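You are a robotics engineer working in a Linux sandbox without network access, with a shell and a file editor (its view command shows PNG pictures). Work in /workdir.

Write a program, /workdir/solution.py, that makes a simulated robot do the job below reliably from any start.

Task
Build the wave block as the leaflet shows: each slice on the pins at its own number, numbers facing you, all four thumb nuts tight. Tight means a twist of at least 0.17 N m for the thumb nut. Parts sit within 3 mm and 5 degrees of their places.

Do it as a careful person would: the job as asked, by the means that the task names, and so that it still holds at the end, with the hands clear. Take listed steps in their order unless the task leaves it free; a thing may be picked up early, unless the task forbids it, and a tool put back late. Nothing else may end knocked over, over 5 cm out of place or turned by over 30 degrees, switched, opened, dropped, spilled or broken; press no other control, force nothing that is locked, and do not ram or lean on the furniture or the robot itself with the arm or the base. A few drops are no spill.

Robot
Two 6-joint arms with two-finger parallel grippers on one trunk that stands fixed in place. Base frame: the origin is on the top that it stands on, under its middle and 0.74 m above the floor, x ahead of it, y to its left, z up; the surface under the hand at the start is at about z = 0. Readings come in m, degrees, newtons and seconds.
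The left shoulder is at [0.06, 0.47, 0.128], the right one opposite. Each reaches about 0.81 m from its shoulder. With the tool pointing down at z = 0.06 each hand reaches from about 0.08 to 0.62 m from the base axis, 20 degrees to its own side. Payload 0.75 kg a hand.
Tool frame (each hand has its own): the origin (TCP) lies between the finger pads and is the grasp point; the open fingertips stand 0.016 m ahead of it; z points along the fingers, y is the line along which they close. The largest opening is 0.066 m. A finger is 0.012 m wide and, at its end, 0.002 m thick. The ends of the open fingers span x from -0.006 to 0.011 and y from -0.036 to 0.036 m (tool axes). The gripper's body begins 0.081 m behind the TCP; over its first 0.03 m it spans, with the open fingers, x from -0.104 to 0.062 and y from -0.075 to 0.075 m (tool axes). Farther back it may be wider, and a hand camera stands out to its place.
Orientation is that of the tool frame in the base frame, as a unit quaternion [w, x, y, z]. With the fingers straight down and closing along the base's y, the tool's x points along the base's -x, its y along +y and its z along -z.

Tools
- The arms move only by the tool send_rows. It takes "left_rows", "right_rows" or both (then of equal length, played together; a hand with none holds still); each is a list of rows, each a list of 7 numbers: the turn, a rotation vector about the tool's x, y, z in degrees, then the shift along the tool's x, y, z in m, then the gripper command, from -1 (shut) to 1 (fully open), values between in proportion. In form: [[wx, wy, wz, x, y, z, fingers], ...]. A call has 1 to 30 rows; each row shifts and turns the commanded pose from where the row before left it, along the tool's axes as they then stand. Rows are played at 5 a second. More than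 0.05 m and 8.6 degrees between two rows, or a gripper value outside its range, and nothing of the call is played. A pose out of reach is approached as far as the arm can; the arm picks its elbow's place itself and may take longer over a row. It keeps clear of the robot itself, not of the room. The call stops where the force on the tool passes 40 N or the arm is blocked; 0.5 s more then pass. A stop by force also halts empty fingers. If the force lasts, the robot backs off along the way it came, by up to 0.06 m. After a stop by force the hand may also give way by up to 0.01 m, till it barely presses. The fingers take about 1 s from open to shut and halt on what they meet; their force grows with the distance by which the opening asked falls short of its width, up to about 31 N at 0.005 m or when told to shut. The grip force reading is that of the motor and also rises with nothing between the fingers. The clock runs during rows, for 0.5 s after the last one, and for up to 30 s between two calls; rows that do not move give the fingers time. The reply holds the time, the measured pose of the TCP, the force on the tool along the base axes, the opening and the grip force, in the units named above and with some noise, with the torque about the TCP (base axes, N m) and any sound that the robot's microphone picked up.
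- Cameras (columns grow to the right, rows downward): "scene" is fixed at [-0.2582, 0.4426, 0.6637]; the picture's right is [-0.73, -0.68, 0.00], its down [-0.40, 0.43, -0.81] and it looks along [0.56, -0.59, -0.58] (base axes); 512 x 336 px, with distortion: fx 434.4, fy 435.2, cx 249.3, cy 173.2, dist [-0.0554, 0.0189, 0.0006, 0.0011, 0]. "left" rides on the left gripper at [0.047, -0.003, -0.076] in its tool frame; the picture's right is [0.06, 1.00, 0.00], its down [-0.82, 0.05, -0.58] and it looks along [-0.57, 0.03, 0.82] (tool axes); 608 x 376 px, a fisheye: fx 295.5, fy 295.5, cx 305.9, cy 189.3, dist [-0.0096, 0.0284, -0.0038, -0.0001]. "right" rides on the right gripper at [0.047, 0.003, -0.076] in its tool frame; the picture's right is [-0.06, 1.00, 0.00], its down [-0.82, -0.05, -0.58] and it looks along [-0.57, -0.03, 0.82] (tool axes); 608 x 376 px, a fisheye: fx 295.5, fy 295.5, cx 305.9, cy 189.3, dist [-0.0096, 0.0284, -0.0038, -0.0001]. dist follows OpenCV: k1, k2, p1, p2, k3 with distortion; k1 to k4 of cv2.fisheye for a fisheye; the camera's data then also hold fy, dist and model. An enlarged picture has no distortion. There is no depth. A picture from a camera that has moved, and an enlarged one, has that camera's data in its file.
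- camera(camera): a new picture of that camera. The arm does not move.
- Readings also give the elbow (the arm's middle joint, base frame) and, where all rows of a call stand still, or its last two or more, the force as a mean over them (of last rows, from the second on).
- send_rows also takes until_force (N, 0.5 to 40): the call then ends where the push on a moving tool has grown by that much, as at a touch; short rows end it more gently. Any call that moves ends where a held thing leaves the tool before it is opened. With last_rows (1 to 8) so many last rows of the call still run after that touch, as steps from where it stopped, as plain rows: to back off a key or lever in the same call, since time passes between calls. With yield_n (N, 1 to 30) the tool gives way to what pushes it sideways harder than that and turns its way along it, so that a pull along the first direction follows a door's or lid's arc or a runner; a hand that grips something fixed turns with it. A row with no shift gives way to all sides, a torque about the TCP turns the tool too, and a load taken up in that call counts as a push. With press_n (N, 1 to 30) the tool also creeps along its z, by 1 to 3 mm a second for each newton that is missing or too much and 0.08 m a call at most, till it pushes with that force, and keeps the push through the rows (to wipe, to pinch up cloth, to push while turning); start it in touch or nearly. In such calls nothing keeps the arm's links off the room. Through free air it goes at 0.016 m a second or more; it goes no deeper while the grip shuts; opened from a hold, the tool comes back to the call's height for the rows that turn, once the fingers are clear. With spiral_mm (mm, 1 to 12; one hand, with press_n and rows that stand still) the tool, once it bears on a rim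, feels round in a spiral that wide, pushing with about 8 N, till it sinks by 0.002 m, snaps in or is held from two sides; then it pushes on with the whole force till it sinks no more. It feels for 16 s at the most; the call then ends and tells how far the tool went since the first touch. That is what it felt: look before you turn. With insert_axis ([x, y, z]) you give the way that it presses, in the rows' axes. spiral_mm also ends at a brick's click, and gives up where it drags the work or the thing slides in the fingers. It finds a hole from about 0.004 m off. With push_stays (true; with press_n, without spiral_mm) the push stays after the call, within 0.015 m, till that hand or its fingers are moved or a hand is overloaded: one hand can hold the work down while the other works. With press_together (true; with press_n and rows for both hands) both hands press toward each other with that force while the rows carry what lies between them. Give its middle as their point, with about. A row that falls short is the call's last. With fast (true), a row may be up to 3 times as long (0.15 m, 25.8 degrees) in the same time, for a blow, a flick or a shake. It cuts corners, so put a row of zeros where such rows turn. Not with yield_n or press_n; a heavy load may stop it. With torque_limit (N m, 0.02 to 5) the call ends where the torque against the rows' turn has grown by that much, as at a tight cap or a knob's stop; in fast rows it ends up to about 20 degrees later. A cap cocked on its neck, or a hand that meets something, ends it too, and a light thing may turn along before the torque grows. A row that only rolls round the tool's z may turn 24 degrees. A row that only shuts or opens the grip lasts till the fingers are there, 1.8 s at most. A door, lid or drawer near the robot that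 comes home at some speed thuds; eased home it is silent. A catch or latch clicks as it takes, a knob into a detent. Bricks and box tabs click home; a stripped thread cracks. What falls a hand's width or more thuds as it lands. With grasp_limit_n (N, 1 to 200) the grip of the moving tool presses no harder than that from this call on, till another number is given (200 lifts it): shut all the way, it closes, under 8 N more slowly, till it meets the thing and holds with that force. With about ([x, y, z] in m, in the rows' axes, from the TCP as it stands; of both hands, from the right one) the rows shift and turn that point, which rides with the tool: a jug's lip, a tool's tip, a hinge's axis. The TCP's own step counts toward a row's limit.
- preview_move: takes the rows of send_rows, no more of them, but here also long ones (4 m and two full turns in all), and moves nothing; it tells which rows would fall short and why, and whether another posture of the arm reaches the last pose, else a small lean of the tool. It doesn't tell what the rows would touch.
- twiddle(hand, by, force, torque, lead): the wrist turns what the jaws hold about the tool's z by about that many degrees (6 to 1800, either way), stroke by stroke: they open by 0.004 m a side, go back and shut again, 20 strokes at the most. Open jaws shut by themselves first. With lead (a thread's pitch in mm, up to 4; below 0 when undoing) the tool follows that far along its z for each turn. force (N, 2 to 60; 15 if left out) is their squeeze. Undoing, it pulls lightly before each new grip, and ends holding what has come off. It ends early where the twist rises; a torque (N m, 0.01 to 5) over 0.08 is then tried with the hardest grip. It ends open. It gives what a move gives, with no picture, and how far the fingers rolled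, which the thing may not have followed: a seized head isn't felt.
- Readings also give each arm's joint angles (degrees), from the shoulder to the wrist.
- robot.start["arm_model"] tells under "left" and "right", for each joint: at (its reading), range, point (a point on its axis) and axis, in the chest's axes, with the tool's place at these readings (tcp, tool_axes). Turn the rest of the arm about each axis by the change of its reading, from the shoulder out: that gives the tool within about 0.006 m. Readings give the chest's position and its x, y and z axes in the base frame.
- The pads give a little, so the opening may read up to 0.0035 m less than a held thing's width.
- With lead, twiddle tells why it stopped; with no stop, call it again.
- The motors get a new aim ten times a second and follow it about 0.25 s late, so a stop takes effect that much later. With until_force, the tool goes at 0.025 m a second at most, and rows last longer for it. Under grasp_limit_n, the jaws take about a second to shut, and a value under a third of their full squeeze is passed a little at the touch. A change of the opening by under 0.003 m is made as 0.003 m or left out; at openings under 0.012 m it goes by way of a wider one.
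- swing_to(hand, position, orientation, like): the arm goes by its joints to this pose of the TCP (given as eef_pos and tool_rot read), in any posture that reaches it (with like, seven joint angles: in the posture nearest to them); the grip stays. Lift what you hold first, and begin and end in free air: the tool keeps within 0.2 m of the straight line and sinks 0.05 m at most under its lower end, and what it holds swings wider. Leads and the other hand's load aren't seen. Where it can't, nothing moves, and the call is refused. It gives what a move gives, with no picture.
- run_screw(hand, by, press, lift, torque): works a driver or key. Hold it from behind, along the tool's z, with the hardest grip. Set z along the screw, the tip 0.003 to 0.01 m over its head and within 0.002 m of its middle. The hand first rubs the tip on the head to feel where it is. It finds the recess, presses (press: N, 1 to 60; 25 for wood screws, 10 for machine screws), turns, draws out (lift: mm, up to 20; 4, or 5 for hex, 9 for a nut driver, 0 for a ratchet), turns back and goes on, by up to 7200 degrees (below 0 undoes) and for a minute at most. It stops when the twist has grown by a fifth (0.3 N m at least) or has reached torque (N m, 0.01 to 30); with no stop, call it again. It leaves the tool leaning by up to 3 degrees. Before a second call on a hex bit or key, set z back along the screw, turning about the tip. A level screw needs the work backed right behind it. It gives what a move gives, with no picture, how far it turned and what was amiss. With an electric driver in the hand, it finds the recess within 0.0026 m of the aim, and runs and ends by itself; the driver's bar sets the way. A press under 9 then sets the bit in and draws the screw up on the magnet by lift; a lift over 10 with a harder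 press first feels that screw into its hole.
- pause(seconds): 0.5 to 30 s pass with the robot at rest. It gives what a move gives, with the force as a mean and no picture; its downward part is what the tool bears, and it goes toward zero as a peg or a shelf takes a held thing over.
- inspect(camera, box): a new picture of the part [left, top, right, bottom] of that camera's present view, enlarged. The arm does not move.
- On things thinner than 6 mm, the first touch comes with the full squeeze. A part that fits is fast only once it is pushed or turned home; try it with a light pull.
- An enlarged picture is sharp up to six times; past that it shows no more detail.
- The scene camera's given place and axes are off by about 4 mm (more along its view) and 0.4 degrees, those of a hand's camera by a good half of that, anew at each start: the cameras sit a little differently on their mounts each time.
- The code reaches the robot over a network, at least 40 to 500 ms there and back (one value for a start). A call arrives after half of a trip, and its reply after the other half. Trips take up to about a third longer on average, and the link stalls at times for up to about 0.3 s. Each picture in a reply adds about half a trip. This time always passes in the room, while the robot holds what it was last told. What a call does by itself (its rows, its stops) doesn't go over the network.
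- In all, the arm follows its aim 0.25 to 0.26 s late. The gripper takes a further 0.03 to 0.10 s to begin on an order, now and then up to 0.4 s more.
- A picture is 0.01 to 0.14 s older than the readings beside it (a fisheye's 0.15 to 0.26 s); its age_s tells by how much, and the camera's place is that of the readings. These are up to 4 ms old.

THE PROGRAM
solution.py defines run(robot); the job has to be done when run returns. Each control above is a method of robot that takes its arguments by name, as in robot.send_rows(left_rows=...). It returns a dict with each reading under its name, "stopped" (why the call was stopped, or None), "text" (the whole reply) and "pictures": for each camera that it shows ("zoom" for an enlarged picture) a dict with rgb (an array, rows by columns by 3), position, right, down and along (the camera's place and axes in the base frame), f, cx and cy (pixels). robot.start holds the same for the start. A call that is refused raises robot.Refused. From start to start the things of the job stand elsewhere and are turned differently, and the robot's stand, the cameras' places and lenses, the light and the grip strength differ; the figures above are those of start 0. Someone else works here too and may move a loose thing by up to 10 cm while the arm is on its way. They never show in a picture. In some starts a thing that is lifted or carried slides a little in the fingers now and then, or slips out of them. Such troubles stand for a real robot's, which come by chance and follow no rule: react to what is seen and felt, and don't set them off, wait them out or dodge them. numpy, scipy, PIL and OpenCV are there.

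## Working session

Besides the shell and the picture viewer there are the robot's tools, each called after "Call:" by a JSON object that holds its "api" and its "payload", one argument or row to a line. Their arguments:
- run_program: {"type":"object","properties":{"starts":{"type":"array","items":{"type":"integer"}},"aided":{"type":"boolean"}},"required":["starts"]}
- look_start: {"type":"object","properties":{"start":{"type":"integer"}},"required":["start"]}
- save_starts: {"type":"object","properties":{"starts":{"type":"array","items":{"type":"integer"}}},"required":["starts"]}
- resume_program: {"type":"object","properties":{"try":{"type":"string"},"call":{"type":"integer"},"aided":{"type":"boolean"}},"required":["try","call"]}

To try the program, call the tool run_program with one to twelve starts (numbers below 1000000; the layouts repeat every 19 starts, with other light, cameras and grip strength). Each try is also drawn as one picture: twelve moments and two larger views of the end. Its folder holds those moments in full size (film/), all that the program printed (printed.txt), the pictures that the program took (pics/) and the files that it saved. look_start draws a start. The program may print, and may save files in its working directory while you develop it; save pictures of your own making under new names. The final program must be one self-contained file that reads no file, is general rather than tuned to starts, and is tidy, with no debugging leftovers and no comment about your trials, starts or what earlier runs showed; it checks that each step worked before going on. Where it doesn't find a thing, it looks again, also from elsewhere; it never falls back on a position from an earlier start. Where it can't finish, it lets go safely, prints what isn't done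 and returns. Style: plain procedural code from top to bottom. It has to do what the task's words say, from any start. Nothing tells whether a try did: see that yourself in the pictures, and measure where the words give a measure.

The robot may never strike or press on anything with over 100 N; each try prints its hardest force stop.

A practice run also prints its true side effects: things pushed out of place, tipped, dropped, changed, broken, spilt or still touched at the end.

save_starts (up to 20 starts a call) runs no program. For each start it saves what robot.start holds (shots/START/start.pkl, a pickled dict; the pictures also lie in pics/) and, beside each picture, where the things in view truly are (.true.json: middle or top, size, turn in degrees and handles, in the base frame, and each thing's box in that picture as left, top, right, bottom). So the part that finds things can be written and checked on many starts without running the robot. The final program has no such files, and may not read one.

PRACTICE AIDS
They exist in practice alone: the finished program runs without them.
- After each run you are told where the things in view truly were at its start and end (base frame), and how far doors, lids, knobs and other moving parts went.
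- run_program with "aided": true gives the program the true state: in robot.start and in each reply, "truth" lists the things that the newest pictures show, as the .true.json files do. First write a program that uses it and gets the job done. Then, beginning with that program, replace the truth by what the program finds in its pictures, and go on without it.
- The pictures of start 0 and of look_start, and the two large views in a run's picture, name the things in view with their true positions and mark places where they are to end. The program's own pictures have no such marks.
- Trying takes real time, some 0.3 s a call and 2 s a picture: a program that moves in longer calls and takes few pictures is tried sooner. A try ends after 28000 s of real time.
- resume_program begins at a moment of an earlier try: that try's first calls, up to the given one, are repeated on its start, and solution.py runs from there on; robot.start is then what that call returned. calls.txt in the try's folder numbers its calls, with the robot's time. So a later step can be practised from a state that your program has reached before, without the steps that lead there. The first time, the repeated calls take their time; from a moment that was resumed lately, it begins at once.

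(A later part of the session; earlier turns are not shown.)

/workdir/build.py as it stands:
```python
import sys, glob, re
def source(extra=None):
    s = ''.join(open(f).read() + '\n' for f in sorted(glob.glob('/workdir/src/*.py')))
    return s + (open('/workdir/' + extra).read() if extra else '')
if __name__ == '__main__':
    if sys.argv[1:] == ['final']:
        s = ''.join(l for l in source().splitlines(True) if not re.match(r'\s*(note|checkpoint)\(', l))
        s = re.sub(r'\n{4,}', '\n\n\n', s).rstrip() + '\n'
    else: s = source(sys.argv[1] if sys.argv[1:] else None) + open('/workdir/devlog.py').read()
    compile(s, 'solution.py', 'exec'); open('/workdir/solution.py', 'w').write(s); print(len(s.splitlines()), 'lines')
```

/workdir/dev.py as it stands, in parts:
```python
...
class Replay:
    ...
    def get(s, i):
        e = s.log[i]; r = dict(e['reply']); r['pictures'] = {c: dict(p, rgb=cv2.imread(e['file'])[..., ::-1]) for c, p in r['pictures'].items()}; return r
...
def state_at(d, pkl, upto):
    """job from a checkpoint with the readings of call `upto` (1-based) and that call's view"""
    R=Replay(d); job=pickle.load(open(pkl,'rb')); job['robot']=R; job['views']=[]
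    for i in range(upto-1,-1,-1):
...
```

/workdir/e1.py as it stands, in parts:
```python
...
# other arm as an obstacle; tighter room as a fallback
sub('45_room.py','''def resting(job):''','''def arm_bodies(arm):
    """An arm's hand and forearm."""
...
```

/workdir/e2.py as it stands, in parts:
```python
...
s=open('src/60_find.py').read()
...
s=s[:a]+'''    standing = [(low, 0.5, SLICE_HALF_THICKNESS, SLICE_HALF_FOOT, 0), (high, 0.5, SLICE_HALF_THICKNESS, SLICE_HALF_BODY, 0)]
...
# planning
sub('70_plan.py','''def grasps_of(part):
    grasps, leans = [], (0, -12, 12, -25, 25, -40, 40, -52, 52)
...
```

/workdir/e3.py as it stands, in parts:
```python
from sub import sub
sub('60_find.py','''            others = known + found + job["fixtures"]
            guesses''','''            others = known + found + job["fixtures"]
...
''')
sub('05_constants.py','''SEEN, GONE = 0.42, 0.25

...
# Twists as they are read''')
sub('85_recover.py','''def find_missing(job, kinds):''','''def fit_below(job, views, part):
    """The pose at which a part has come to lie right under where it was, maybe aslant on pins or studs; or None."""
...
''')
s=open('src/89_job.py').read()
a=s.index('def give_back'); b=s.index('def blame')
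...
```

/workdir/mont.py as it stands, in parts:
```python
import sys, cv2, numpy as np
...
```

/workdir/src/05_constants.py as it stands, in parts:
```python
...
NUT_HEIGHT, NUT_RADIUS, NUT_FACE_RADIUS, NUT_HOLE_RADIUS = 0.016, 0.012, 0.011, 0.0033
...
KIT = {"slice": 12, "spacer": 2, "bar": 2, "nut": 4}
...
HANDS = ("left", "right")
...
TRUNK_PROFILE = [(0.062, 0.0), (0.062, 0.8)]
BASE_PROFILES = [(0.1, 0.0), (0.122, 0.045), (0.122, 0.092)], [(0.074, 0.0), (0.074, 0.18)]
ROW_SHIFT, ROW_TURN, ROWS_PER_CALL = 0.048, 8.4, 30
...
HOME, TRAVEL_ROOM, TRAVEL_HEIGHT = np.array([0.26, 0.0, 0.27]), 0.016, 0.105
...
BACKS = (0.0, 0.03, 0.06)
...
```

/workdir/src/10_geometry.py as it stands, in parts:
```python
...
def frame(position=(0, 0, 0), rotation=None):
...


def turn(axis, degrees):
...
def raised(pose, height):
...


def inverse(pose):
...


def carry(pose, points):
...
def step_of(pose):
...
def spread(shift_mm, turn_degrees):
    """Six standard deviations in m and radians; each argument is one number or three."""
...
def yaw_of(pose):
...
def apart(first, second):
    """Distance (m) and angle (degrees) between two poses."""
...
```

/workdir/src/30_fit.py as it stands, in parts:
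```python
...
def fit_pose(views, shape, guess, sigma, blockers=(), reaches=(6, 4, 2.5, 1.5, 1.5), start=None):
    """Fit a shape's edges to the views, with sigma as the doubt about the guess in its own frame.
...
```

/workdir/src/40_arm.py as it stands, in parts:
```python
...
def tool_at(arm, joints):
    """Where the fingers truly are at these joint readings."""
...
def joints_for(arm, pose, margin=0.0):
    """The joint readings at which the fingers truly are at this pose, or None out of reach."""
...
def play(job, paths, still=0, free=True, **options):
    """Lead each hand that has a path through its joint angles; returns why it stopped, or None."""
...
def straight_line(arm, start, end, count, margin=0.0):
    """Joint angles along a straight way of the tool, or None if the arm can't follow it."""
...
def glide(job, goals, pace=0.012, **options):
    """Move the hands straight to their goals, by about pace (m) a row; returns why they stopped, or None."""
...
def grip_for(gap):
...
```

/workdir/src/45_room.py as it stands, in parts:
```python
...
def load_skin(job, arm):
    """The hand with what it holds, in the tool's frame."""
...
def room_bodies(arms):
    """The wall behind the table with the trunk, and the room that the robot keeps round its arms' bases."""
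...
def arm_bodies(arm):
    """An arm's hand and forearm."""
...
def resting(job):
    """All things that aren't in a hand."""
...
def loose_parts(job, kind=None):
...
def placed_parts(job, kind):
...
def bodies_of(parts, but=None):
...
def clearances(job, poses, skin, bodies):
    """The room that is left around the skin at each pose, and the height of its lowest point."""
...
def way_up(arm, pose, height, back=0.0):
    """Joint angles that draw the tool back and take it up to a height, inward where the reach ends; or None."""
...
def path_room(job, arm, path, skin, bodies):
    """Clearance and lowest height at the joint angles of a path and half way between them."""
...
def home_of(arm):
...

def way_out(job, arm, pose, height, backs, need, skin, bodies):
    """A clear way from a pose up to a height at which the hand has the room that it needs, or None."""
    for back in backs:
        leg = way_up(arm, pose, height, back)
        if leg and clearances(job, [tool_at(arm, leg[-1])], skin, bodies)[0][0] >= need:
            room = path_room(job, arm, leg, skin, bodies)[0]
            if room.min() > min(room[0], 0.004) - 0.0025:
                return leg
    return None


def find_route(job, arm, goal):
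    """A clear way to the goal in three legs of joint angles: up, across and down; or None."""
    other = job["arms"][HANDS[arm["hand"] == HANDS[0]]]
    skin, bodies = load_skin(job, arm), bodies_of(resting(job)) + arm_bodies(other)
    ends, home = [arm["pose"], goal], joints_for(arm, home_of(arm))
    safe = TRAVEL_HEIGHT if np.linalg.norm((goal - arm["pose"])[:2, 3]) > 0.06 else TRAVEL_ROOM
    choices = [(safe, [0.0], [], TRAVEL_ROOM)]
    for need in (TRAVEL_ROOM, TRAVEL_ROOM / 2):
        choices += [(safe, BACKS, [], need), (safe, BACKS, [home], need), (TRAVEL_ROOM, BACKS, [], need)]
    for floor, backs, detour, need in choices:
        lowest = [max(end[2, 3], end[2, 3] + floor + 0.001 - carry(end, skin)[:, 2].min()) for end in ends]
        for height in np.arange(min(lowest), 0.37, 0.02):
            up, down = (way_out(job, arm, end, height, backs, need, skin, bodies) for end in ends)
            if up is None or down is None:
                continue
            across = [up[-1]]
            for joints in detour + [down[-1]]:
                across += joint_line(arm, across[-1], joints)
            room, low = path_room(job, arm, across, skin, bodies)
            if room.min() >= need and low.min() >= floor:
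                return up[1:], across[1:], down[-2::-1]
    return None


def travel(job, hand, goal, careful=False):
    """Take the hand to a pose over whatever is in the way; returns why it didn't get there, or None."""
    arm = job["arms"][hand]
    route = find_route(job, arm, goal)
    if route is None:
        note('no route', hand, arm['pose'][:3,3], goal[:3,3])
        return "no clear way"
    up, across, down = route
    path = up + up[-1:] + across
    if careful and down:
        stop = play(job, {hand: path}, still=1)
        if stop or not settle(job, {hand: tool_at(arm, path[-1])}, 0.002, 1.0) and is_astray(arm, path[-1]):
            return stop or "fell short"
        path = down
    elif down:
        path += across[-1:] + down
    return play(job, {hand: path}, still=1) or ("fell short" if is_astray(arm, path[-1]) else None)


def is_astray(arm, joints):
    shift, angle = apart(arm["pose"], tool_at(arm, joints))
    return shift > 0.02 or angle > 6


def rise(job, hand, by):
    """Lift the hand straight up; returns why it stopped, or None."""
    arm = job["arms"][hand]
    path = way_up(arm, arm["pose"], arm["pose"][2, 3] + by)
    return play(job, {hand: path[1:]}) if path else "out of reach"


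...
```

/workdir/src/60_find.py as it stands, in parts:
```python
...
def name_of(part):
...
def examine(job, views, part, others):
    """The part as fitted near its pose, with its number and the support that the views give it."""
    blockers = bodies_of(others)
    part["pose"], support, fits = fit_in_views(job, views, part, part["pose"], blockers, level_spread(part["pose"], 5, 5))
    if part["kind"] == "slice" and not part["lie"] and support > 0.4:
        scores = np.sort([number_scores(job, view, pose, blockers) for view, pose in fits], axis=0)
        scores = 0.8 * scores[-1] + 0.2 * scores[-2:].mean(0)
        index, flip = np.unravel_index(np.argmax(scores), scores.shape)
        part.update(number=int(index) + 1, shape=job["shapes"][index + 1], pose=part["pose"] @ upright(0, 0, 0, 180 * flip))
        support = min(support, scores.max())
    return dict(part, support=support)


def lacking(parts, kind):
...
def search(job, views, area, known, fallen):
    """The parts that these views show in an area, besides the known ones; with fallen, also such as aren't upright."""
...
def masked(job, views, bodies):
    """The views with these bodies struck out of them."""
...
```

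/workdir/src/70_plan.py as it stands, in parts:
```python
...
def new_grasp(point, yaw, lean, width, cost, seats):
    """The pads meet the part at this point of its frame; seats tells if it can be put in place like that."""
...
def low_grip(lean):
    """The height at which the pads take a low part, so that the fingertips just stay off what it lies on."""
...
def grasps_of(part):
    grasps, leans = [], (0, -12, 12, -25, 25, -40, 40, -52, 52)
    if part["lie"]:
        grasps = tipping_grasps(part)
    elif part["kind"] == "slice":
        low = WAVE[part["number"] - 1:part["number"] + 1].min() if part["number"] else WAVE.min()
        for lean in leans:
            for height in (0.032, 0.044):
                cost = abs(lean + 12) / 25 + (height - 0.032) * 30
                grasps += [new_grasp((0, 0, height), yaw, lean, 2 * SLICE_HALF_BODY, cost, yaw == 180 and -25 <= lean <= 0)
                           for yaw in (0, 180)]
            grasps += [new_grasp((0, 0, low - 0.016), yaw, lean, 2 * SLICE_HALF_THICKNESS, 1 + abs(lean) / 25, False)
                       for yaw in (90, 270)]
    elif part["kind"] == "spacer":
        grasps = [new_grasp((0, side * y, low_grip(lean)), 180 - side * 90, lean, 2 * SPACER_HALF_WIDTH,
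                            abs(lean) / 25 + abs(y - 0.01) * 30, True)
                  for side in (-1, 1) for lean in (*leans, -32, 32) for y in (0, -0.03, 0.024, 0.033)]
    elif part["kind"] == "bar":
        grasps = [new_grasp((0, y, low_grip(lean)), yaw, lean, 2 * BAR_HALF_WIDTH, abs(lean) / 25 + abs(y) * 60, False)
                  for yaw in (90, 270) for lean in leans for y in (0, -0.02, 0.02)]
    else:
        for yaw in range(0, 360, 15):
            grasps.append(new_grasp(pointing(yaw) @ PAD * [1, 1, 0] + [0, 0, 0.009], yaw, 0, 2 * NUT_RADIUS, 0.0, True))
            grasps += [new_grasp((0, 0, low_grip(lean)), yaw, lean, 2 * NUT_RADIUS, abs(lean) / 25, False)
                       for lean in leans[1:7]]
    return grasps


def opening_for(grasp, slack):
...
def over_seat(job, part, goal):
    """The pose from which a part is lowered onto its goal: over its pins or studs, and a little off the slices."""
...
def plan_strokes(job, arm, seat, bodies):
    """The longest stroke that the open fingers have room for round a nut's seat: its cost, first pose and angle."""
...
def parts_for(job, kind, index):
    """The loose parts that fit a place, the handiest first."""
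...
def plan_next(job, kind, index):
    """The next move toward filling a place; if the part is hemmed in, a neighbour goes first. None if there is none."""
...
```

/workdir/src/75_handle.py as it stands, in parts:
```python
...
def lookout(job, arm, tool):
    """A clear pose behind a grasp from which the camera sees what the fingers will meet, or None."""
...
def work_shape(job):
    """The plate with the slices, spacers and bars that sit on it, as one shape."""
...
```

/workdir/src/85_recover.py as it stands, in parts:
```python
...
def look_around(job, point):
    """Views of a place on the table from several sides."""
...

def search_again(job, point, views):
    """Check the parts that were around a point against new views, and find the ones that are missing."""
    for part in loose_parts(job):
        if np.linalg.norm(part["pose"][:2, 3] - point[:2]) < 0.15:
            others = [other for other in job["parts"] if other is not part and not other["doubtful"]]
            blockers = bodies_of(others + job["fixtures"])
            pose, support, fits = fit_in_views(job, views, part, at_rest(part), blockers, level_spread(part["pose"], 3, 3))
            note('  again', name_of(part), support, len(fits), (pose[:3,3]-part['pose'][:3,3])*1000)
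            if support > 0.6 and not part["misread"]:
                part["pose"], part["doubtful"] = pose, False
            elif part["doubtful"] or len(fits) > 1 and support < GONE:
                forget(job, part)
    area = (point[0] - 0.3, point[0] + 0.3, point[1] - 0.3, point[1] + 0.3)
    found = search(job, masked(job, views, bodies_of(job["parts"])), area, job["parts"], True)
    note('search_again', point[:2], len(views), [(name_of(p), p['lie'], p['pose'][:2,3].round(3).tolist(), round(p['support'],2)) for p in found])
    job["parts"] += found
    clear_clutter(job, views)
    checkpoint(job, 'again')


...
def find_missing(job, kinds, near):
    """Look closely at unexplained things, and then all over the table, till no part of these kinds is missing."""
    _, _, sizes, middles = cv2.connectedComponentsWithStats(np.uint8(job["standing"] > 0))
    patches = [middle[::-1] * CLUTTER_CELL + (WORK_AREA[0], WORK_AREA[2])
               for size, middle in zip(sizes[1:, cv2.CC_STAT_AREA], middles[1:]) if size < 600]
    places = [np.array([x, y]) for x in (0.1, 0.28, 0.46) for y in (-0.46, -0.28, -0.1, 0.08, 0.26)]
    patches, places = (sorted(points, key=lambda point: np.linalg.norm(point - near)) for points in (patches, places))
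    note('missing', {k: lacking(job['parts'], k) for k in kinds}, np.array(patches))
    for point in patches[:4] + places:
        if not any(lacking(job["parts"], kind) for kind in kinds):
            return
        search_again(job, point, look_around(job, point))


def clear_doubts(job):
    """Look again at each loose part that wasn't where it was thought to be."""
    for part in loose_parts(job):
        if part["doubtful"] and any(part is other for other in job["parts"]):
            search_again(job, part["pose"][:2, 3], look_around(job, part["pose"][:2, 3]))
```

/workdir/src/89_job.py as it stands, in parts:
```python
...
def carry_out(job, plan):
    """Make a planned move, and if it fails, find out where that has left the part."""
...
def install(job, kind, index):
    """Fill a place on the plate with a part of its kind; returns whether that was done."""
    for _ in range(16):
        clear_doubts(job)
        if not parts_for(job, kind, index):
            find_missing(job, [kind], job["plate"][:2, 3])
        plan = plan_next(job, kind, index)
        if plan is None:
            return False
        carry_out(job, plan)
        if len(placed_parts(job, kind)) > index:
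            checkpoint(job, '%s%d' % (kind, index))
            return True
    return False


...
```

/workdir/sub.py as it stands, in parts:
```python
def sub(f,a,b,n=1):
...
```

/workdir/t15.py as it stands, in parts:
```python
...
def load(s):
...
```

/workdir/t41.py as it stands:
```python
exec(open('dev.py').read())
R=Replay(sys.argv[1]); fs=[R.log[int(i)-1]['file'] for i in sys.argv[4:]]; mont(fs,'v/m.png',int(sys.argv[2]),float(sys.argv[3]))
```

```bash
cd /workdir && python3 - <<'E'
import cv2, numpy as np
im=cv2.imread('runs/021_start105/film.png'); print(im.shape)
f=cv2.imread('runs/021_start105/film/11_1501s.png'); print(f.shape)
E
ls runs/021_start105 | grep -v pkl; python3 t41.py runs/021_start105 2 1.3 720 726 778 576
```

```text
(1000, 1280, 3)
(400, 640, 3)
calls.txt
film
film.png
notes.txt
pics
printed.txt
solution.py
```

View /workdir/v/m.png

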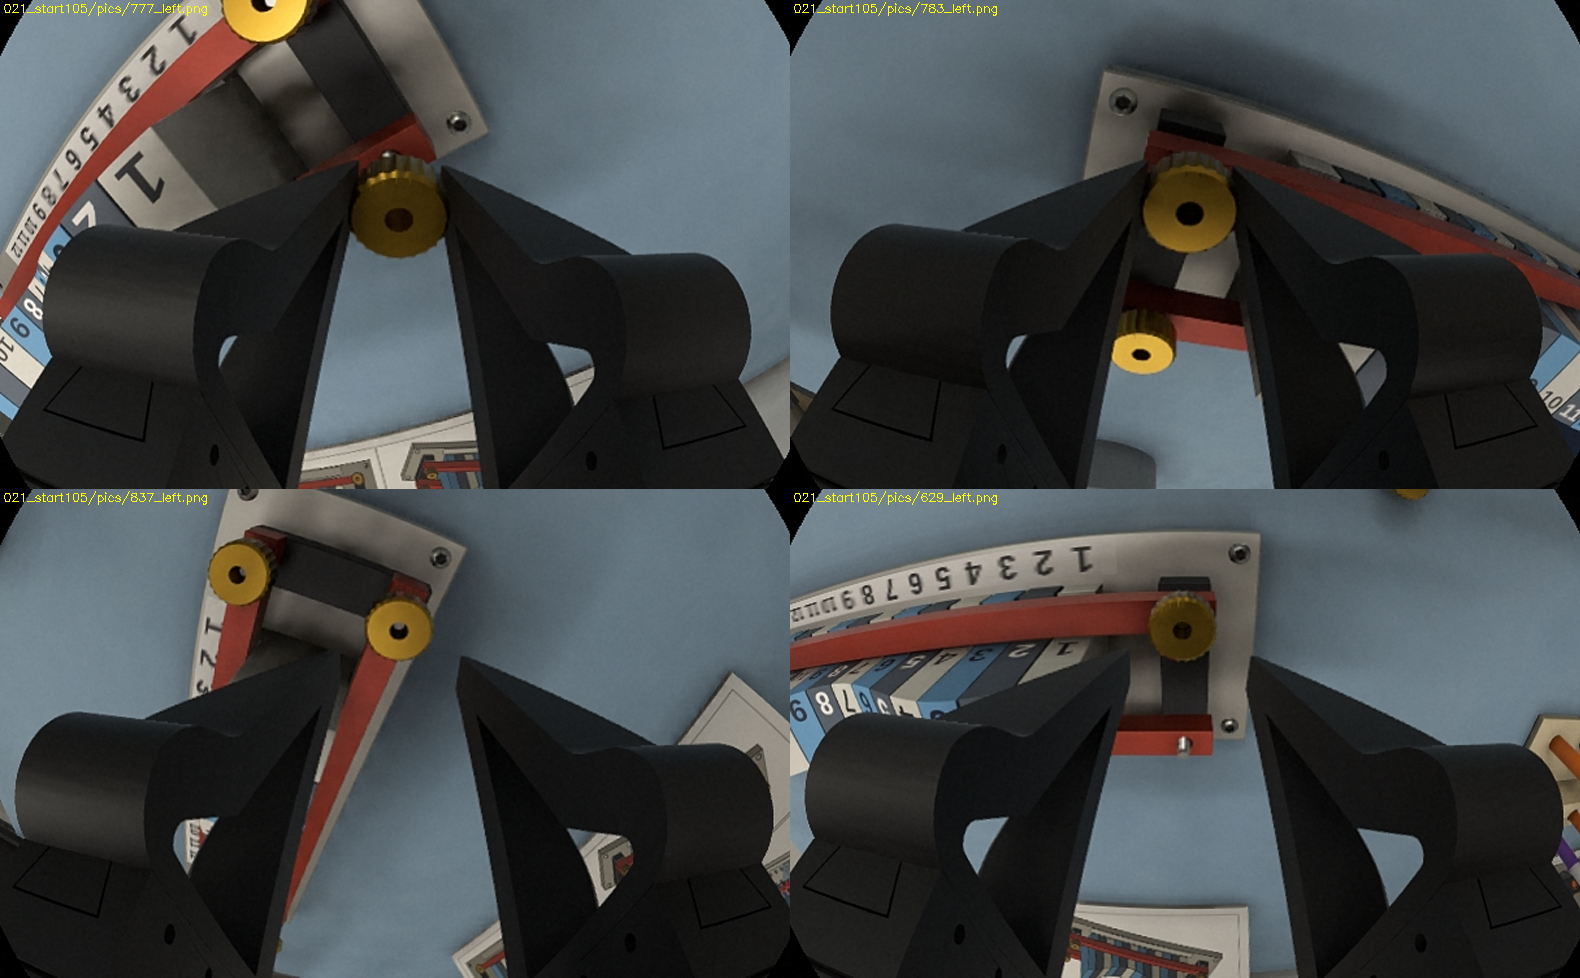

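View /workdir/runs/021_start105/film.png

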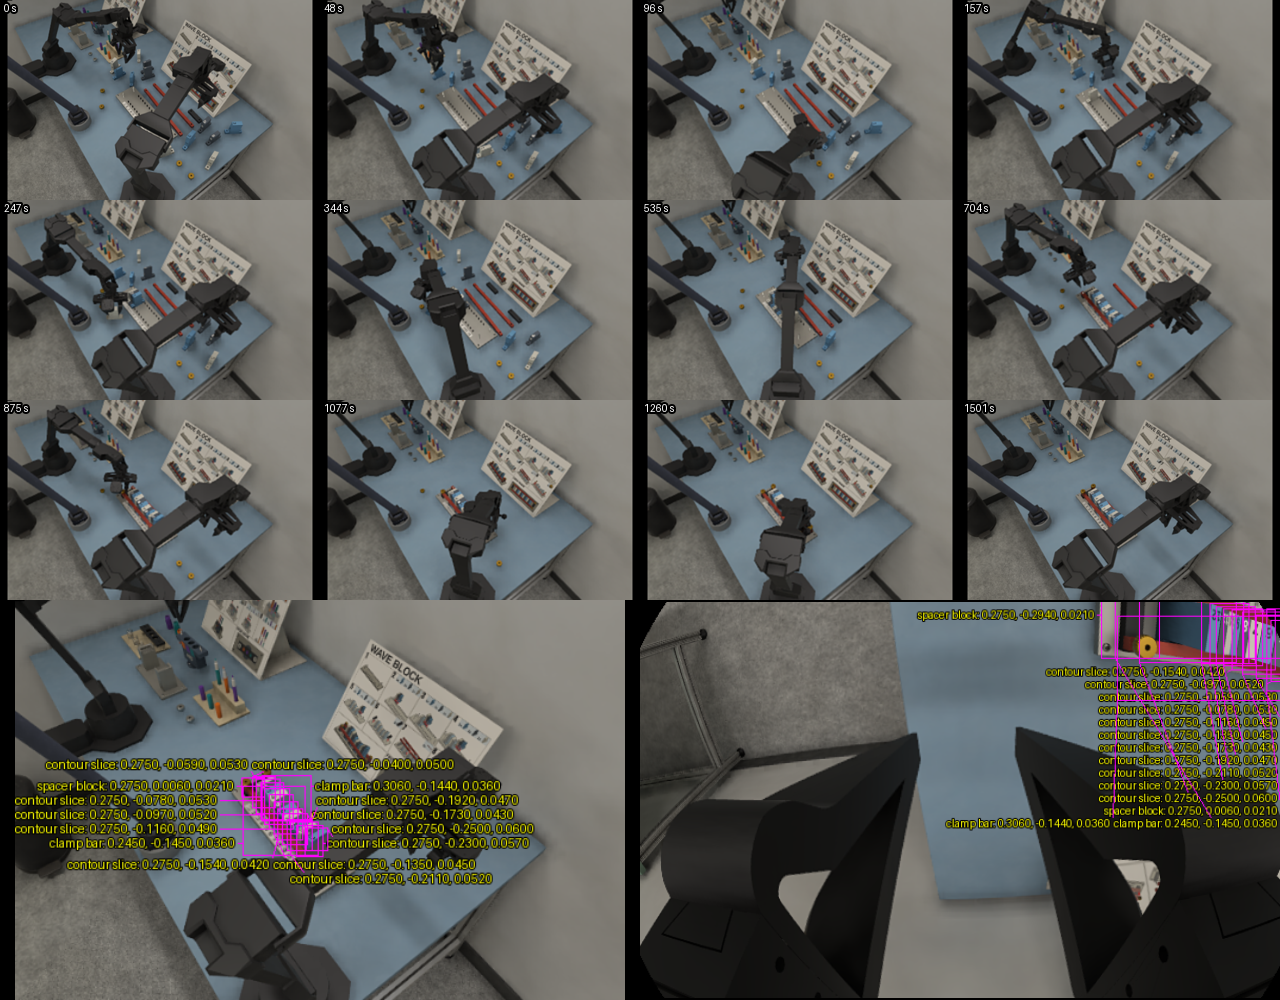

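```bash
cd /workdir && cat > t48.py <<'E'
exec(open('dev.py').read())
d='runs/021_start105'; pk=d+'/job_tightened_931.pkl'
job,view=state_at(d,pk,931)
R=Replay(d); print(R.log[930]['reply']['pictures']['left'].get('age_s'))
blockers = bodies_of([part for part in job["parts"] if part["place"] is None or part["kind"] == "nut"]); ws=work_shape(job)
for reaches in ((8,6,4,2.5,1.5,1.5),(14,11,8,6,4,2.5,1.5,1.5)):
  for dx,dy,dz in ((0,0,0),(3,0,0),(-3,0,0),(0,3,0),(0,-3,0),(0,0,3),(0,0,6),(0,0,-3)):
    f=fit_pose([view],ws,job['plate'],spread((3,3,1.5),0.3),blockers,reaches,start=job['plate']@frame(np.array([dx,dy,dz])/1000))
    print(dx,dy,dz,round(f['support'],2),step_of(inverse(job['plate'])@f['pose'])/spread(1,1))
E
python3 t48.py; python3 t33.py runs/021_start105 927 934 left | cut -c1-200; cat runs/021_*/notes.txt | grep "  plate" | awk '{print int($(NF-1)*20)/20}' | sort | uniq -c
```

```text
0.255
0 0 0 0.46 [ 0.11 -2.41  0.37 -0.42 -0.18 -0.12]
3 0 0 0.45 [ 0.09 -2.41  0.36 -0.41 -0.18 -0.13]
-3 0 0 0.44 [ 0.17 -2.67 -0.92 -0.38 -0.23 -0.13]
0 3 0 0.45 [ 0.08 -2.37  0.43 -0.4  -0.17 -0.13]
0 -3 0 0.49 [ 0.19 -2.68 -0.9  -0.48 -0.21 -0.01]
0 0 3 0.44 [ 0.07 -2.37  0.58 -0.38 -0.16 -0.14]
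0 0 6 0.46 [ 0.1  -2.3   0.74 -0.4  -0.13 -0.11]
0 0 -3 0.45 [ 0.16 -2.65 -0.74 -0.39 -0.24 -0.14]
0 0 0 0.46 [ 0.12 -2.42  0.3  -0.41 -0.18 -0.13]
3 0 0 0.45 [ 0.11 -2.42  0.32 -0.41 -0.18 -0.13]
-3 0 0 0.5 [ 0.16 -2.56 -0.39 -0.52 -0.18 -0.02]
0 3 0 0.45 [ 0.09 -2.4   0.38 -0.43 -0.17 -0.12]
0 -3 0 0.45 [ 0.13 -2.43  0.32 -0.42 -0.19 -0.13]
0 0 3 0.46 [ 0.11 -2.41  0.35 -0.42 -0.18 -0.13]
0 0 6 0.46 [ 0.1  -2.39  0.35 -0.41 -0.18 -0.12]
0 0 -3 0.45 [ 0.12 -2.43  0.33 -0.42 -0.18 -0.13]
927 1457.4 2 cmd [0. 0. 4.] [0. 0. 0.] g-1.00 {} -> [302.2 -11.8  65.2] [ 2.4 -4.9  0.5] [0.21 0.04 0.38] 22.4 33.3 
928 1458.4 2 cmd [0. 0. 4.] [0. 0. 0.] g-1.00 {} -> [302.4 -12.1  65.1] [ 2.7 -8.2  3.7] [0.21 0.1  0.31] 22.6 32.9 
929 1459.5 2 cmd [ 0.  0. -2.] [0. 0. 0.] g-0.06 {} -> [301.6 -11.5  63. ] [-0.1 -0.1 -1.5] [-0.15 -0.05 -0.01] 30.8 0.1 
930 1460.7 3 cmd [ 0.6 -1.4 -0.9] [ -8.    3.  -71.5] g-0.06 {} -> [300.7  -9.5 120.7] [ 0.1  0.4 -4.7] [-0.15 -0.08  0.04] 30.8 0.0 
931 camera
932 1465.1 18 cmd [ -9.1   5.7 -38.7] [ 156.9  498.1 -115.6] g-0.06 {} -> [330.7 474.9 269.6] [5.2 0.  2. ] [-0.09 -0.15  0.02] 30.8 0.1 
933 send_rows
934 send_rows
      1 0.2
      1 0.4
      6 0.45
     16 0.5
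     62 0.55
    119 0.6
    153 0.65
    119 0.7
     62 0.75
     29 0.8
      8 0.85
```

```bash
cd /workdir && grep -n "no route" runs/020_start0/notes.txt | head -3; grep -h "no route" runs/019*/notes.txt runs/021*/notes.txt runs/020_start{3,7,12}/notes.txt | head; cat > t49.py <<'E'
exec(open('dev.py').read())
job=pickle.load(open('runs/020_start0/job_again_171.pkl','rb')); a=job['arms']['left']
print(a['joints'],a['pose'][:3,3],a['gap'],a['grip'])
skin=load_skin(job,a); other=job['arms']['right']; bodies=bodies_of(resting(job))+arm_bodies(other)
print(clearances(job,[a['pose']],skin,bodies))
for back in BACKS:
    for h in (0.13,0.17,0.21,0.25,0.3):
        leg=way_up(a,a['pose'],h,back); print(back,h,leg and (path_room(job,a,leg,skin,bodies)[0][:len(leg)]*1000).round())
job=pickle.load(open('runs/021_start102/job_bar1_%s.pkl'%glob.glob('runs/021_start102/job_bar1_*')[0].split('_')[-1][:-4],'rb'))
a=job['arms']['right']; pl=plan_next(job,'nut',0); print(pl['part']['pose'][:3,3]); g=pl['grasps']['right']; tool=pl['part']['pose']@g['pose']
a['grip']=grip_for(opening_for(g,pl['slack'])+0.02); lo=lookout(job,a,tool); print(lo,joints_for(a,lo),joints_for(a,tool))
skin=load_skin(job,a); bodies=bodies_of(resting(job))+arm_bodies(job['arms']['left'])
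for back in BACKS:
    for h in (0.13,0.17,0.21,0.25,0.3):
        leg=way_up(a,lo,h,back); print(back,h,leg and (path_room(job,a,leg,skin,bodies)[0][:len(leg)]*1000).round())
print(find_route(job,a,lo) is not None)
E
python3 t49.py
```

```text
97:[171] no route left [0.12 0.12 0.11] [0.15 0.09 0.2 ]
98:[171] no route left [0.12 0.12 0.11] [0.19 0.13 0.2 ]
99:[171] no route left [0.12 0.12 0.11] [0.15 0.18 0.2 ]
[431] no route right [ 0.3  -0.34  0.11] [ 0.03 -0.15  0.06]
[692] no route right [ 0.13 -0.02  0.08] [ 0.14 -0.02  0.02]
[692] no route right [ 0.13 -0.02  0.08] [ 0.14 -0.02  0.06]
[692] no route right [ 0.13 -0.02  0.08] [ 0.32 -0.47  0.27]
[694] no route right [ 0.13 -0.02  0.07] [ 0.15 -0.    0.06]
[694] no route right [ 0.13 -0.02  0.07] [ 0.15 -0.01  0.06]
[694] no route right [ 0.13 -0.02  0.07] [ 0.14 -0.02  0.06]
[694] no route right [ 0.13 -0.02  0.07] [ 0.15 -0.03  0.06]
[694] no route right [ 0.13 -0.02  0.07] [ 0.14 -0.04  0.06]
[694] no route right [ 0.13 -0.02  0.07] [ 0.32 -0.47  0.27]
[-99.76   6.97 112.74  40.13  71.39 -28.56] [0.12 0.12 0.11] 0.064 1.0
(array([-0.04]), array([0.08]))
0.0 0.13 [-37. -37. -37.]
0.0 0.17 [-37. -37. -37. -37. -37.]
0.0 0.21 [-37. -37. -37. -37. -37. -37.]
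0.0 0.25 [-37. -37. -37. -37. -37. -37. -37.]
0.0 0.3 [-37. -37. -37. -37. -37. -37. -37. -37. -37.]
0.03 0.13 [-37. -40. -43. -44.]
0.03 0.17 [-37. -40. -43. -44. -44. -44.]
0.03 0.21 [-37. -40. -43. -44. -44. -44. -44.]
0.03 0.25 [-37. -40. -43. -44. -44. -44. -44. -44.]
0.03 0.3 [-37. -40. -43. -44. -44. -44. -44. -44. -44. -44.]
0.06 0.13 [-37. -40. -43. -44. -44. -44. -44.]
0.06 0.17 [-37. -40. -43. -44. -44. -44. -44. -44.]
0.06 0.21 [-37. -40. -43. -44. -44. -44. -44. -44. -44.]
0.06 0.25 [-37. -40. -43. -44. -44. -44. -44. -44. -44. -44. -44.]
0.06 0.3 [-37. -40. -43. -44. -44. -44. -44. -44. -44. -44. -44. -44.]
[0] plan a nut [ 0.03 -0.15] cost 0.52 seat [ 0.24 -0.04] [('right', 0, 24)]
[ 0.03 -0.15 -0.  ]
[[ 0.87 -0.5   0.    0.03]
 [-0.5  -0.87  0.   -0.15]
 [ 0.   -0.   -1.    0.06]
 [ 0.    0.    0.    1.  ]] [ 95.51   2.77 120.14  -0.31  57.14 -52.89] [ 95.51   7.66 123.09  -0.29  49.3  -52.92]
0.0 0.13 [20. 20. 20. 20. 20.]
0.0 0.17 [20. 20. 20. 20. 20. 20.]
0.0 0.21 [20. 20. 20. 20. 20. 20. 20.]
0.0 0.25 [20. 20. 20. 20. 20. 20. 20. 20. 20.]
0.0 0.3 [20. 20. 20. 20. 20. 20. 20. 20. 20. 20.]
0.03 0.13 [20. 20. 20. 20. 20. 20.]
0.03 0.17 [20. 20. 20. 20. 20. 20. 20.]
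0.03 0.21 [20. 20. 20. 20. 20. 20. 20. 20.]
0.03 0.25 [20. 20. 20. 20. 20. 20. 20. 20. 20. 20.]
0.03 0.3 [20. 20. 20. 20. 20. 20. 20. 20. 20. 20. 20.]
0.06 0.13 [20. 20. 20. 20. 20. 20. 20. 20.]
0.06 0.17 [20. 20. 20. 20. 20. 20. 20. 20. 20.]
0.06 0.21 [20. 20. 20. 20. 20. 20. 20. 20. 20. 20.]
0.06 0.25 [20. 20. 20. 20. 20. 20. 20. 20. 20. 20. 20. 20.]
0.06 0.3 [20. 20. 20. 20. 20. 20. 20. 20. 20. 20. 20. 20. 20.]
False
```

```bash
cd /workdir && python3 - <<'E'
from sub import sub
sub('05_constants.py','BASE_PROFILES = [(0.1, 0.0), (0.122, 0.045), (0.122, 0.092)], [(0.074, 0.0), (0.074, 0.18)]','BASE_PROFILES = [(0.095, 0.0), (0.117, 0.045), (0.117, 0.092)], [(0.074, 0.0), (0.074, 0.18)]')
sub('70_plan.py','''            grasps += [new_grasp((0, 0, low_grip(lean)), yaw, lean, 2 * NUT_RADIUS, abs(lean) / 25, False)
                       for lean in leans[1:7]]''','''            grasps += [new_grasp((0, 0, low_grip(lean)), yaw, lean, 2 * NUT_RADIUS, abs(lean) / 25, False)
                       for lean in leans[1:]]''')
sub('45_room.py','''def find_route(job, arm, goal):
    """A clear way to the goal in three legs of joint angles: up, across and down; or None."""
    other = job["arms"][HANDS[arm["hand"] == HANDS[0]]]
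    skin, bodies = load_skin(job, arm), bodies_of(resting(job)) + arm_bodies(other)
''','''def obstacles_for(job, arm):
    return bodies_of(resting(job)) + arm_bodies(job["arms"][HANDS[arm["hand"] == HANDS[0]]])


def sunk_route(job, arm, up, across, down, skin, bodies):
    """A route lowered as far as the things under it allow, so that a small part doesn't fall far if it slips."""
    tops = [carry(part["pose"], part["shape"]["skin"])[:, 2].max() for part in loose_parts(job)]
    floor, depths = max(tops + [NUT_HEIGHT]) + TRAVEL_ROOM, np.arange(0, 0.16, 0.01)
    poses, heights = [tool_at(arm, joints) for joints in across], []
    for pose in poses:
        room, low = clearances(job, [raised(pose, -depth) for depth in depths], skin, bodies)
        heights.append(pose[2, 3] - depths[np.cumprod((room[1:] > TRAVEL_ROOM + 0.003) & (low[1:] > floor)).sum()])
    steps = np.arange(len(poses))
    heights = np.max(heights - 0.025 * np.maximum(np.abs(steps - steps[:, None]) - 1, 0), axis=1)
    sunk = [joints_for(arm, raised(pose, min(height - pose[2, 3], 0)), -2.0) for pose, height in zip(poses, heights)]
    if any(joints is None for joints in sunk) or path_room(job, arm, sunk, skin, bodies)[0].min() < TRAVEL_ROOM - 0.003:
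        return up, across, down
    legs = []
    for leg, top in ((up, sunk[0]), (down, sunk[-1])):
        lower = [joints for joints in leg[1:] if tool_at(arm, joints)[2, 3] < tool_at(arm, top)[2, 3] - 0.004]
        legs.append(leg[:1] + lower + [top])
    return (legs[0], sunk, legs[1]) if all(is_clear_leg(job, arm, leg, skin, bodies) for leg in legs) else (up, across, down)


def find_route(job, arm, goal):
    """A clear way to the goal in three legs of joint angles: up, across and down; or None."""
    skin, bodies = load_skin(job, arm), obstacles_for(job, arm)
''')
sub('45_room.py','''            if room.min() >= need and low.min() >= floor:
                return up[1:], across[1:], down[-2::-1]
    return None


def travel(job, hand, goal, careful=False):
    """Take the hand to a pose over whatever is in the way; returns why it didn't get there, or None."""
    arm = job["arms"][hand]
    route = find_route(job, arm, goal)
    if route is None:
''','''            if room.min() >= need and low.min() >= floor:
                if arm["held"] and arm["held"]["kind"] in ("nut", "spacer"):
                    up, across, down = sunk_route(job, arm, up, across, down, skin, bodies)
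                return up[1:], across[1:], down[-2::-1]
    return None


def back_off(job, arm):
    """Take a hand that has no way straight up to the roomiest place nearby; returns whether it has moved."""
    skin, bodies = load_skin(job, arm), obstacles_for(job, arm)
    if way_out(job, arm, arm["pose"], max(arm["pose"][2, 3], 0.2), BACKS, TRAVEL_ROOM / 2, skin, bodies):
        return False
    ends = [frame((x, y, z)) @ arm["pose"] for z in (0.07, 0.02) for x in (0, -0.06, 0.06) for y in (0, -0.06, 0.06)]
    for index in np.argsort(-clearances(job, ends, skin, bodies)[0], kind="stable"):
        path = straight_line(arm, arm["pose"], ends[index], 6, -3.0)
        if path and is_clear_leg(job, arm, [arm["joints"]] + path, skin, bodies):
            note('backing off', arm['hand'], (ends[index] - arm['pose'])[:3, 3])
            return not play(job, {arm["hand"]: path}, still=1)
    return False


def travel(job, hand, goal, careful=False):
    """Take the hand to a pose over whatever is in the way; returns why it didn't get there, or None."""
    arm = job["arms"][hand]
    route = find_route(job, arm, goal)
    if route is None and back_off(job, arm):
        route = find_route(job, arm, goal)
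    if route is None:
''')
sub('45_room.py','''def way_out(job, arm, pose, height, backs, need, skin, bodies):
    """A clear way from a pose up to a height at which the hand has the room that it needs, or None."""
    for back in backs:
        leg = way_up(arm, pose, height, back)
        if leg and clearances(job, [tool_at(arm, leg[-1])], skin, bodies)[0][0] >= need:
            room = path_room(job, arm, leg, skin, bodies)[0]
            if room.min() > min(room[0], 0.004) - 0.0025:
                return leg
    return None
''','''def is_clear_leg(job, arm, leg, skin, bodies):
    """Whether a way out of a tight place keeps off things, or at least gets hardly nearer to them than it starts."""
    room = path_room(job, arm, leg, skin, bodies)[0]
    return room.min() > min(room[0], 0.004) - 0.0025


def way_out(job, arm, pose, height, backs, need, skin, bodies):
    """A clear way from a pose up to a height at which the hand has the room that it needs, or None."""
    for back in backs:
        leg = way_up(arm, pose, height, back)
        if (leg and clearances(job, [tool_at(arm, leg[-1])], skin, bodies)[0][0] >= need
                and is_clear_leg(job, arm, leg, skin, bodies)):
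            return leg
    return None
''')
sub('45_room.py','''    return play(job, {hand: path}, still=1) or ("fell short" if is_astray(arm, path[-1]) else None)
''','''    stop = play(job, {hand: path}, still=1)
    if not stop and is_astray(arm, path[-1]) and apart(arm["pose"], goal)[0] < 0.03:
        stop = glide(job, {hand: goal}, still=1)
    return stop or ("fell short" if is_astray(arm, path[-1]) else None)
''')
sub('45_room.py','''    return play(job, {hand: path[1:]}) if path else "out of reach"''','''    return play(job, {hand: path[1:]}, still=2) if path else "out of reach"''')
sub('60_find.py','''        support = min(support, scores.max())
    return dict(part, support=support)''','''        support = min(support, scores.max())
    return dict(part, support=0.0 if part["lie"] and len(fits) < 2 else support)''')
sub('85_recover.py','''    area = (point[0] - 0.3, point[0] + 0.3, point[1] - 0.3, point[1] + 0.3)
    found = search(job, masked(job, views, bodies_of(job["parts"])), area, job["parts"], True)
    note('search_again', point[:2], len(views), [(name_of(p), p['lie'], p['pose'][:2,3].round(3).tolist(), round(p['support'],2)) for p in found])
    job["parts"] += found
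''','''    for reach, far in ((0.16, False), (0.3, True)):
        if any(lacking(job["parts"], kind) for kind in KIT):
            area = (point[0] - reach, point[0] + reach, point[1] - reach, point[1] + reach)
            found = search(job, masked(job, views, bodies_of(job["parts"])), area, job["parts"], True)
            note('search_again', point[:2], far, len(views), [(name_of(p), p['lie'], p['pose'][:2,3].round(3).tolist(), round(p['support'],2)) for p in found])
            job["parts"] += [dict(part, doubtful=far, misread=far) for part in found]
''')
sub('85_recover.py','''        search_again(job, point, look_around(job, point))


def clear_doubts(job):
    """Look again at each loose part that wasn't where it was thought to be."""
    for part in loose_parts(job):
        if part["doubtful"] and any(part is other for other in job["parts"]):
            search_again(job, part["pose"][:2, 3], look_around(job, part["pose"][:2, 3]))
''','''        search_again(job, point, look_around(job, point))
        clear_doubts(job)


def clear_doubts(job):
    """Look again at each loose part that may not be where or what it is thought to be."""
    for _ in range(8):
        points = [part["pose"][:2, 3] for part in loose_parts(job) if part["doubtful"]]
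        if points:
            search_again(job, points[0], look_around(job, points[0]))
''')
sub('85_recover.py','''        search_again(job, point, views)
        find_missing(job, [part["kind"]], point)''','''        search_again(job, point, views)
        clear_doubts(job)
        find_missing(job, [part["kind"]], point)''')
sub('89_job.py','''    """Fill a place on the plate with a part of its kind; returns whether that was done."""
    for _ in range(16):''','''    """Fill a place on the plate with a part of its kind; returns whether that was done."""
    looked_again = False
    for _ in range(16):''')
sub('89_job.py','''        if plan is None:
            return False
        carry_out(job, plan)
''','''        if plan is not None:
            carry_out(job, plan)
        elif looked_again or not parts_for(job, kind, index):
            return False
        else:
            looked_again = True
            for part in parts_for(job, kind, index):
                part["doubtful"] = part["misread"] = True
''')
E
python3 build.py; cat > t50.py <<'E'
# dry run of carrying routes for spacers and nuts
exec(open('dev.py').read())
def note(*a): pass
for f in sys.argv[1:]:
    job=pickle.load(open(f,'rb')); job['room']=room_bodies(job['arms']); print('==',f)
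    for a in job['arms'].values(): a['failures']=[]; a['held']=None; a['pose']=home_of(a); a['joints']=joints_for(a,a['pose'])
    for kind in ('spacer','bar','nut'):
      for i in range(len(placed_parts(job,kind)),KIT[kind]):
        for it in range(4):
            t=time.time(); pl=plan_next(job,kind,i)
            if pl is None: print('NO PLAN',kind); break
            p=pl['part']
            if kind!='bar':
                h,g=list(pl['grasps'].items())[0]; a=job['arms'][h]; a['pose']=p['pose']@g['pose']; a['joints']=joints_for(a,a['pose'])
                a.update(held=p,grasp=g,hold=inverse(g['pose']),gap=g['width']); goal=pl['goal']
                if kind=='nut' and pl['way']=='seat':
                    tool=plan_strokes(job,a,goal,bodies_of(resting(job)))[1]; goal=frame(goal[:3,3],turn('z',yaw_of(tool@a['hold'])))
                goal=over_seat(job,p,goal) if pl['way']=='seat' else raised(goal,0.018)
                t=time.time(); r=find_route(job,a,goal@g['pose'])
                print(' ',kind,p['pose'][:2,3],pl['way'],g['lean'],round(time.time()-t,2),r and ' | '.join(' '.join('%d'%(1000*(tool_at(a,j)@a['hold'])[2,3]) for j in leg) for leg in r))
                a['held']=None; a['pose']=home_of(a); a['joints']=joints_for(a,a['pose'])
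            p['pose']=pl['goal']
            if pl['way']=='seat': p['place']=inverse(job['plate'])@pl['goal']; break
E
python3 t50.py runs/021_start{114,123,98,102}/job_slice11_*.pkl
```

```text
2478 lines
== runs/021_start114/job_slice11_386.pkl
  spacer [ 0.4  -0.06] seat 25 0.08 15 35 44 | 43 42 47 46 65 89 114 115 115 116 117 109 103 104 | 98 78 64
  spacer [ 0.41 -0.32] seat 25 0.08 14 34 44 | 44 43 41 53 78 102 127 128 128 129 130 131 133 133 134 | 124 98 78 64
  nut [0.09 0.01] table 40 0.11 7 15 23 49 | 72 93 93 93 93 91 66 | 51 31 17
  nut [0.2  0.14] seat 0 0.05 14 37 | 39 40 41 41 41 61 70 70 77 86 85 | 78 64
  nut [ 0.17 -0.46] table 40 0.07 7 15 23 30 37 | 37 37 | 31 18
  nut [ 0.26 -0.4 ] seat 0 0.07 14 36 | 36 36 36 36 36 36 37 37 37 56 66 66 66 76 76 86 106 106 | 98 78 64
  nut [0.34 0.  ] seat 0 0.06 13 36 | 36 36 36 36 56 56 66 76 76 86 86 86 | 78 64
  nut [ 0.13 -0.34] table 12 0.07 14 34 60 90 104 | 124 131 131 131 119 103 106 106 106 81 56 35 | 17
  nut [ 0.34 -0.04] seat 0 0.06 13 34 39 | 40 56 81 92 108 121 130 130 126 | 98 78 64
== runs/021_start123/job_slice11_354.pkl
  spacer [ 0.48 -0.07] seat -25 0.08 13 33 42 | 47 45 49 48 47 53 73 94 96 97 98 95 96 91 | 78 64
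  spacer [ 0.45 -0.26] seat 25 0.06 13 36 | 36 36 36 45 45 65 75 75 75 89 115 116 116 | 98 78 64
  nut [0.11 0.03] table 25 0.02 17 | 17 | 17
  nut [0.14 0.02] seat 0 0.04 14 36 | 36 36 56 76 86 85 | 78 64
  nut [ 0.22 -0.5 ] table 12 0.09 14 35 | 37 37 37 40 40 53 78 103 128 128 128 127 106 109 115 115 115 111 86 61 | 52 31 18
  nut [ 0.2  -0.34] seat 0 0.08 14 37 | 38 45 70 71 71 71 72 72 72 72 72 72 80 99 108 108 107 106 | 98 78 64
  nut [0.16 0.12] seat 0 0.06 14 34 39 | 41 41 41 50 75 84 84 84 83 86 85 | 78 64
  nut [0.14 0.02] seat 0 0.07 14 33 44 | 69 94 106 107 107 107 120 134 134 126 | 98 78 64
== runs/021_start98/job_slice11_367.pkl
  spacer [ 0.47 -0.06] seat -25 0.09 13 33 42 | 47 45 49 48 47 65 85 97 98 99 95 96 91 | 78 64
  spacer [ 0.46 -0.21] seat 32 0.08 12 32 42 | 41 45 44 43 52 77 101 126 126 127 129 131 133 134 131 132 | 124 98 78 64
  nut [0.05 0.15] seat 0 0.35 14 36 | 36 37 37 38 44 69 94 119 139 139 139 119 109 99 114 139 164 188 202 202 202 195 170 145 120 95 70 52 69 86 85 | 78 64
  nut [ 0.33 -0.37] seat 0 0.06 13 36 | 36 46 46 46 66 66 66 66 66 66 76 76 76 96 106 106 | 98 78 64
  nut [0.11 0.01] table 40 0.02 14 36 | 36 36 | 32 18
  nut [0.14 0.06] seat 0 0.06 13 36 | 36 36 46 66 76 86 86 86 86 86 86 85 | 78 64
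  nut [ 0.15 -0.36] table 12 0.06 13 33 56 | 76 86 86 86 83 71 71 71 64 41 41 | 31 17
  nut [0.14 0.02] seat 0 0.08 13 34 46 | 71 96 109 109 109 106 121 124 124 124 | 98 78 64
== runs/021_start102/job_slice11_365.pkl
  spacer [ 0.47 -0.08] seat -32 0.08 13 33 40 | 44 48 47 51 54 79 80 92 96 100 102 104 100 | 78 64
  spacer [ 0.4  -0.16] table 0 0.02 12 32 58 88 118 125 | 126 126 126 126 126 126 126 | 108 77 52 32 17
NO PLAN spacer
  nut [ 0.03 -0.15] seat 0 1.19 None
  nut [ 0.2  -0.37] table 12 0.06 13 33 59 89 100 | 116 125 125 122 107 119 119 119 116 91 66 41 | 31 17
  nut [ 0.18 -0.32] seat 0 0.07 14 34 60 66 | 77 98 108 119 129 129 129 129 129 128 128 127 126 116 | 98 78 64
  nut [0.21 0.1 ] seat 0 0.04 14 36 | 37 39 60 79 79 79 76 75 | 64
  nut [0.14 0.02] seat 0 0.08 13 37 | 62 87 112 114 115 115 115 108 122 125 125 125 | 98 78 64
```

```bash
cd /workdir && python3 build.py && wc -l solution.py src/*.py && ls runs | tail -15
```

```text
2478 lines
  2478 solution.py
     8 src/00_head.py
   104 src/05_constants.py
   135 src/10_geometry.py
   219 src/20_shapes.py
    92 src/30_fit.py
   195 src/40_arm.py
   242 src/45_room.py
   152 src/50_camera.py
   294 src/60_find.py
   313 src/70_plan.py
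   285 src/75_handle.py
   126 src/80_nuts.py
   104 src/85_recover.py
   159 src/89_job.py
  4906 total
020_start12
020_start3
020_start7
021_start102
021_start105
021_start108
021_start109
021_start111
021_start114
021_start118
021_start119
021_start120
021_start123
021_start97
021_start98
```

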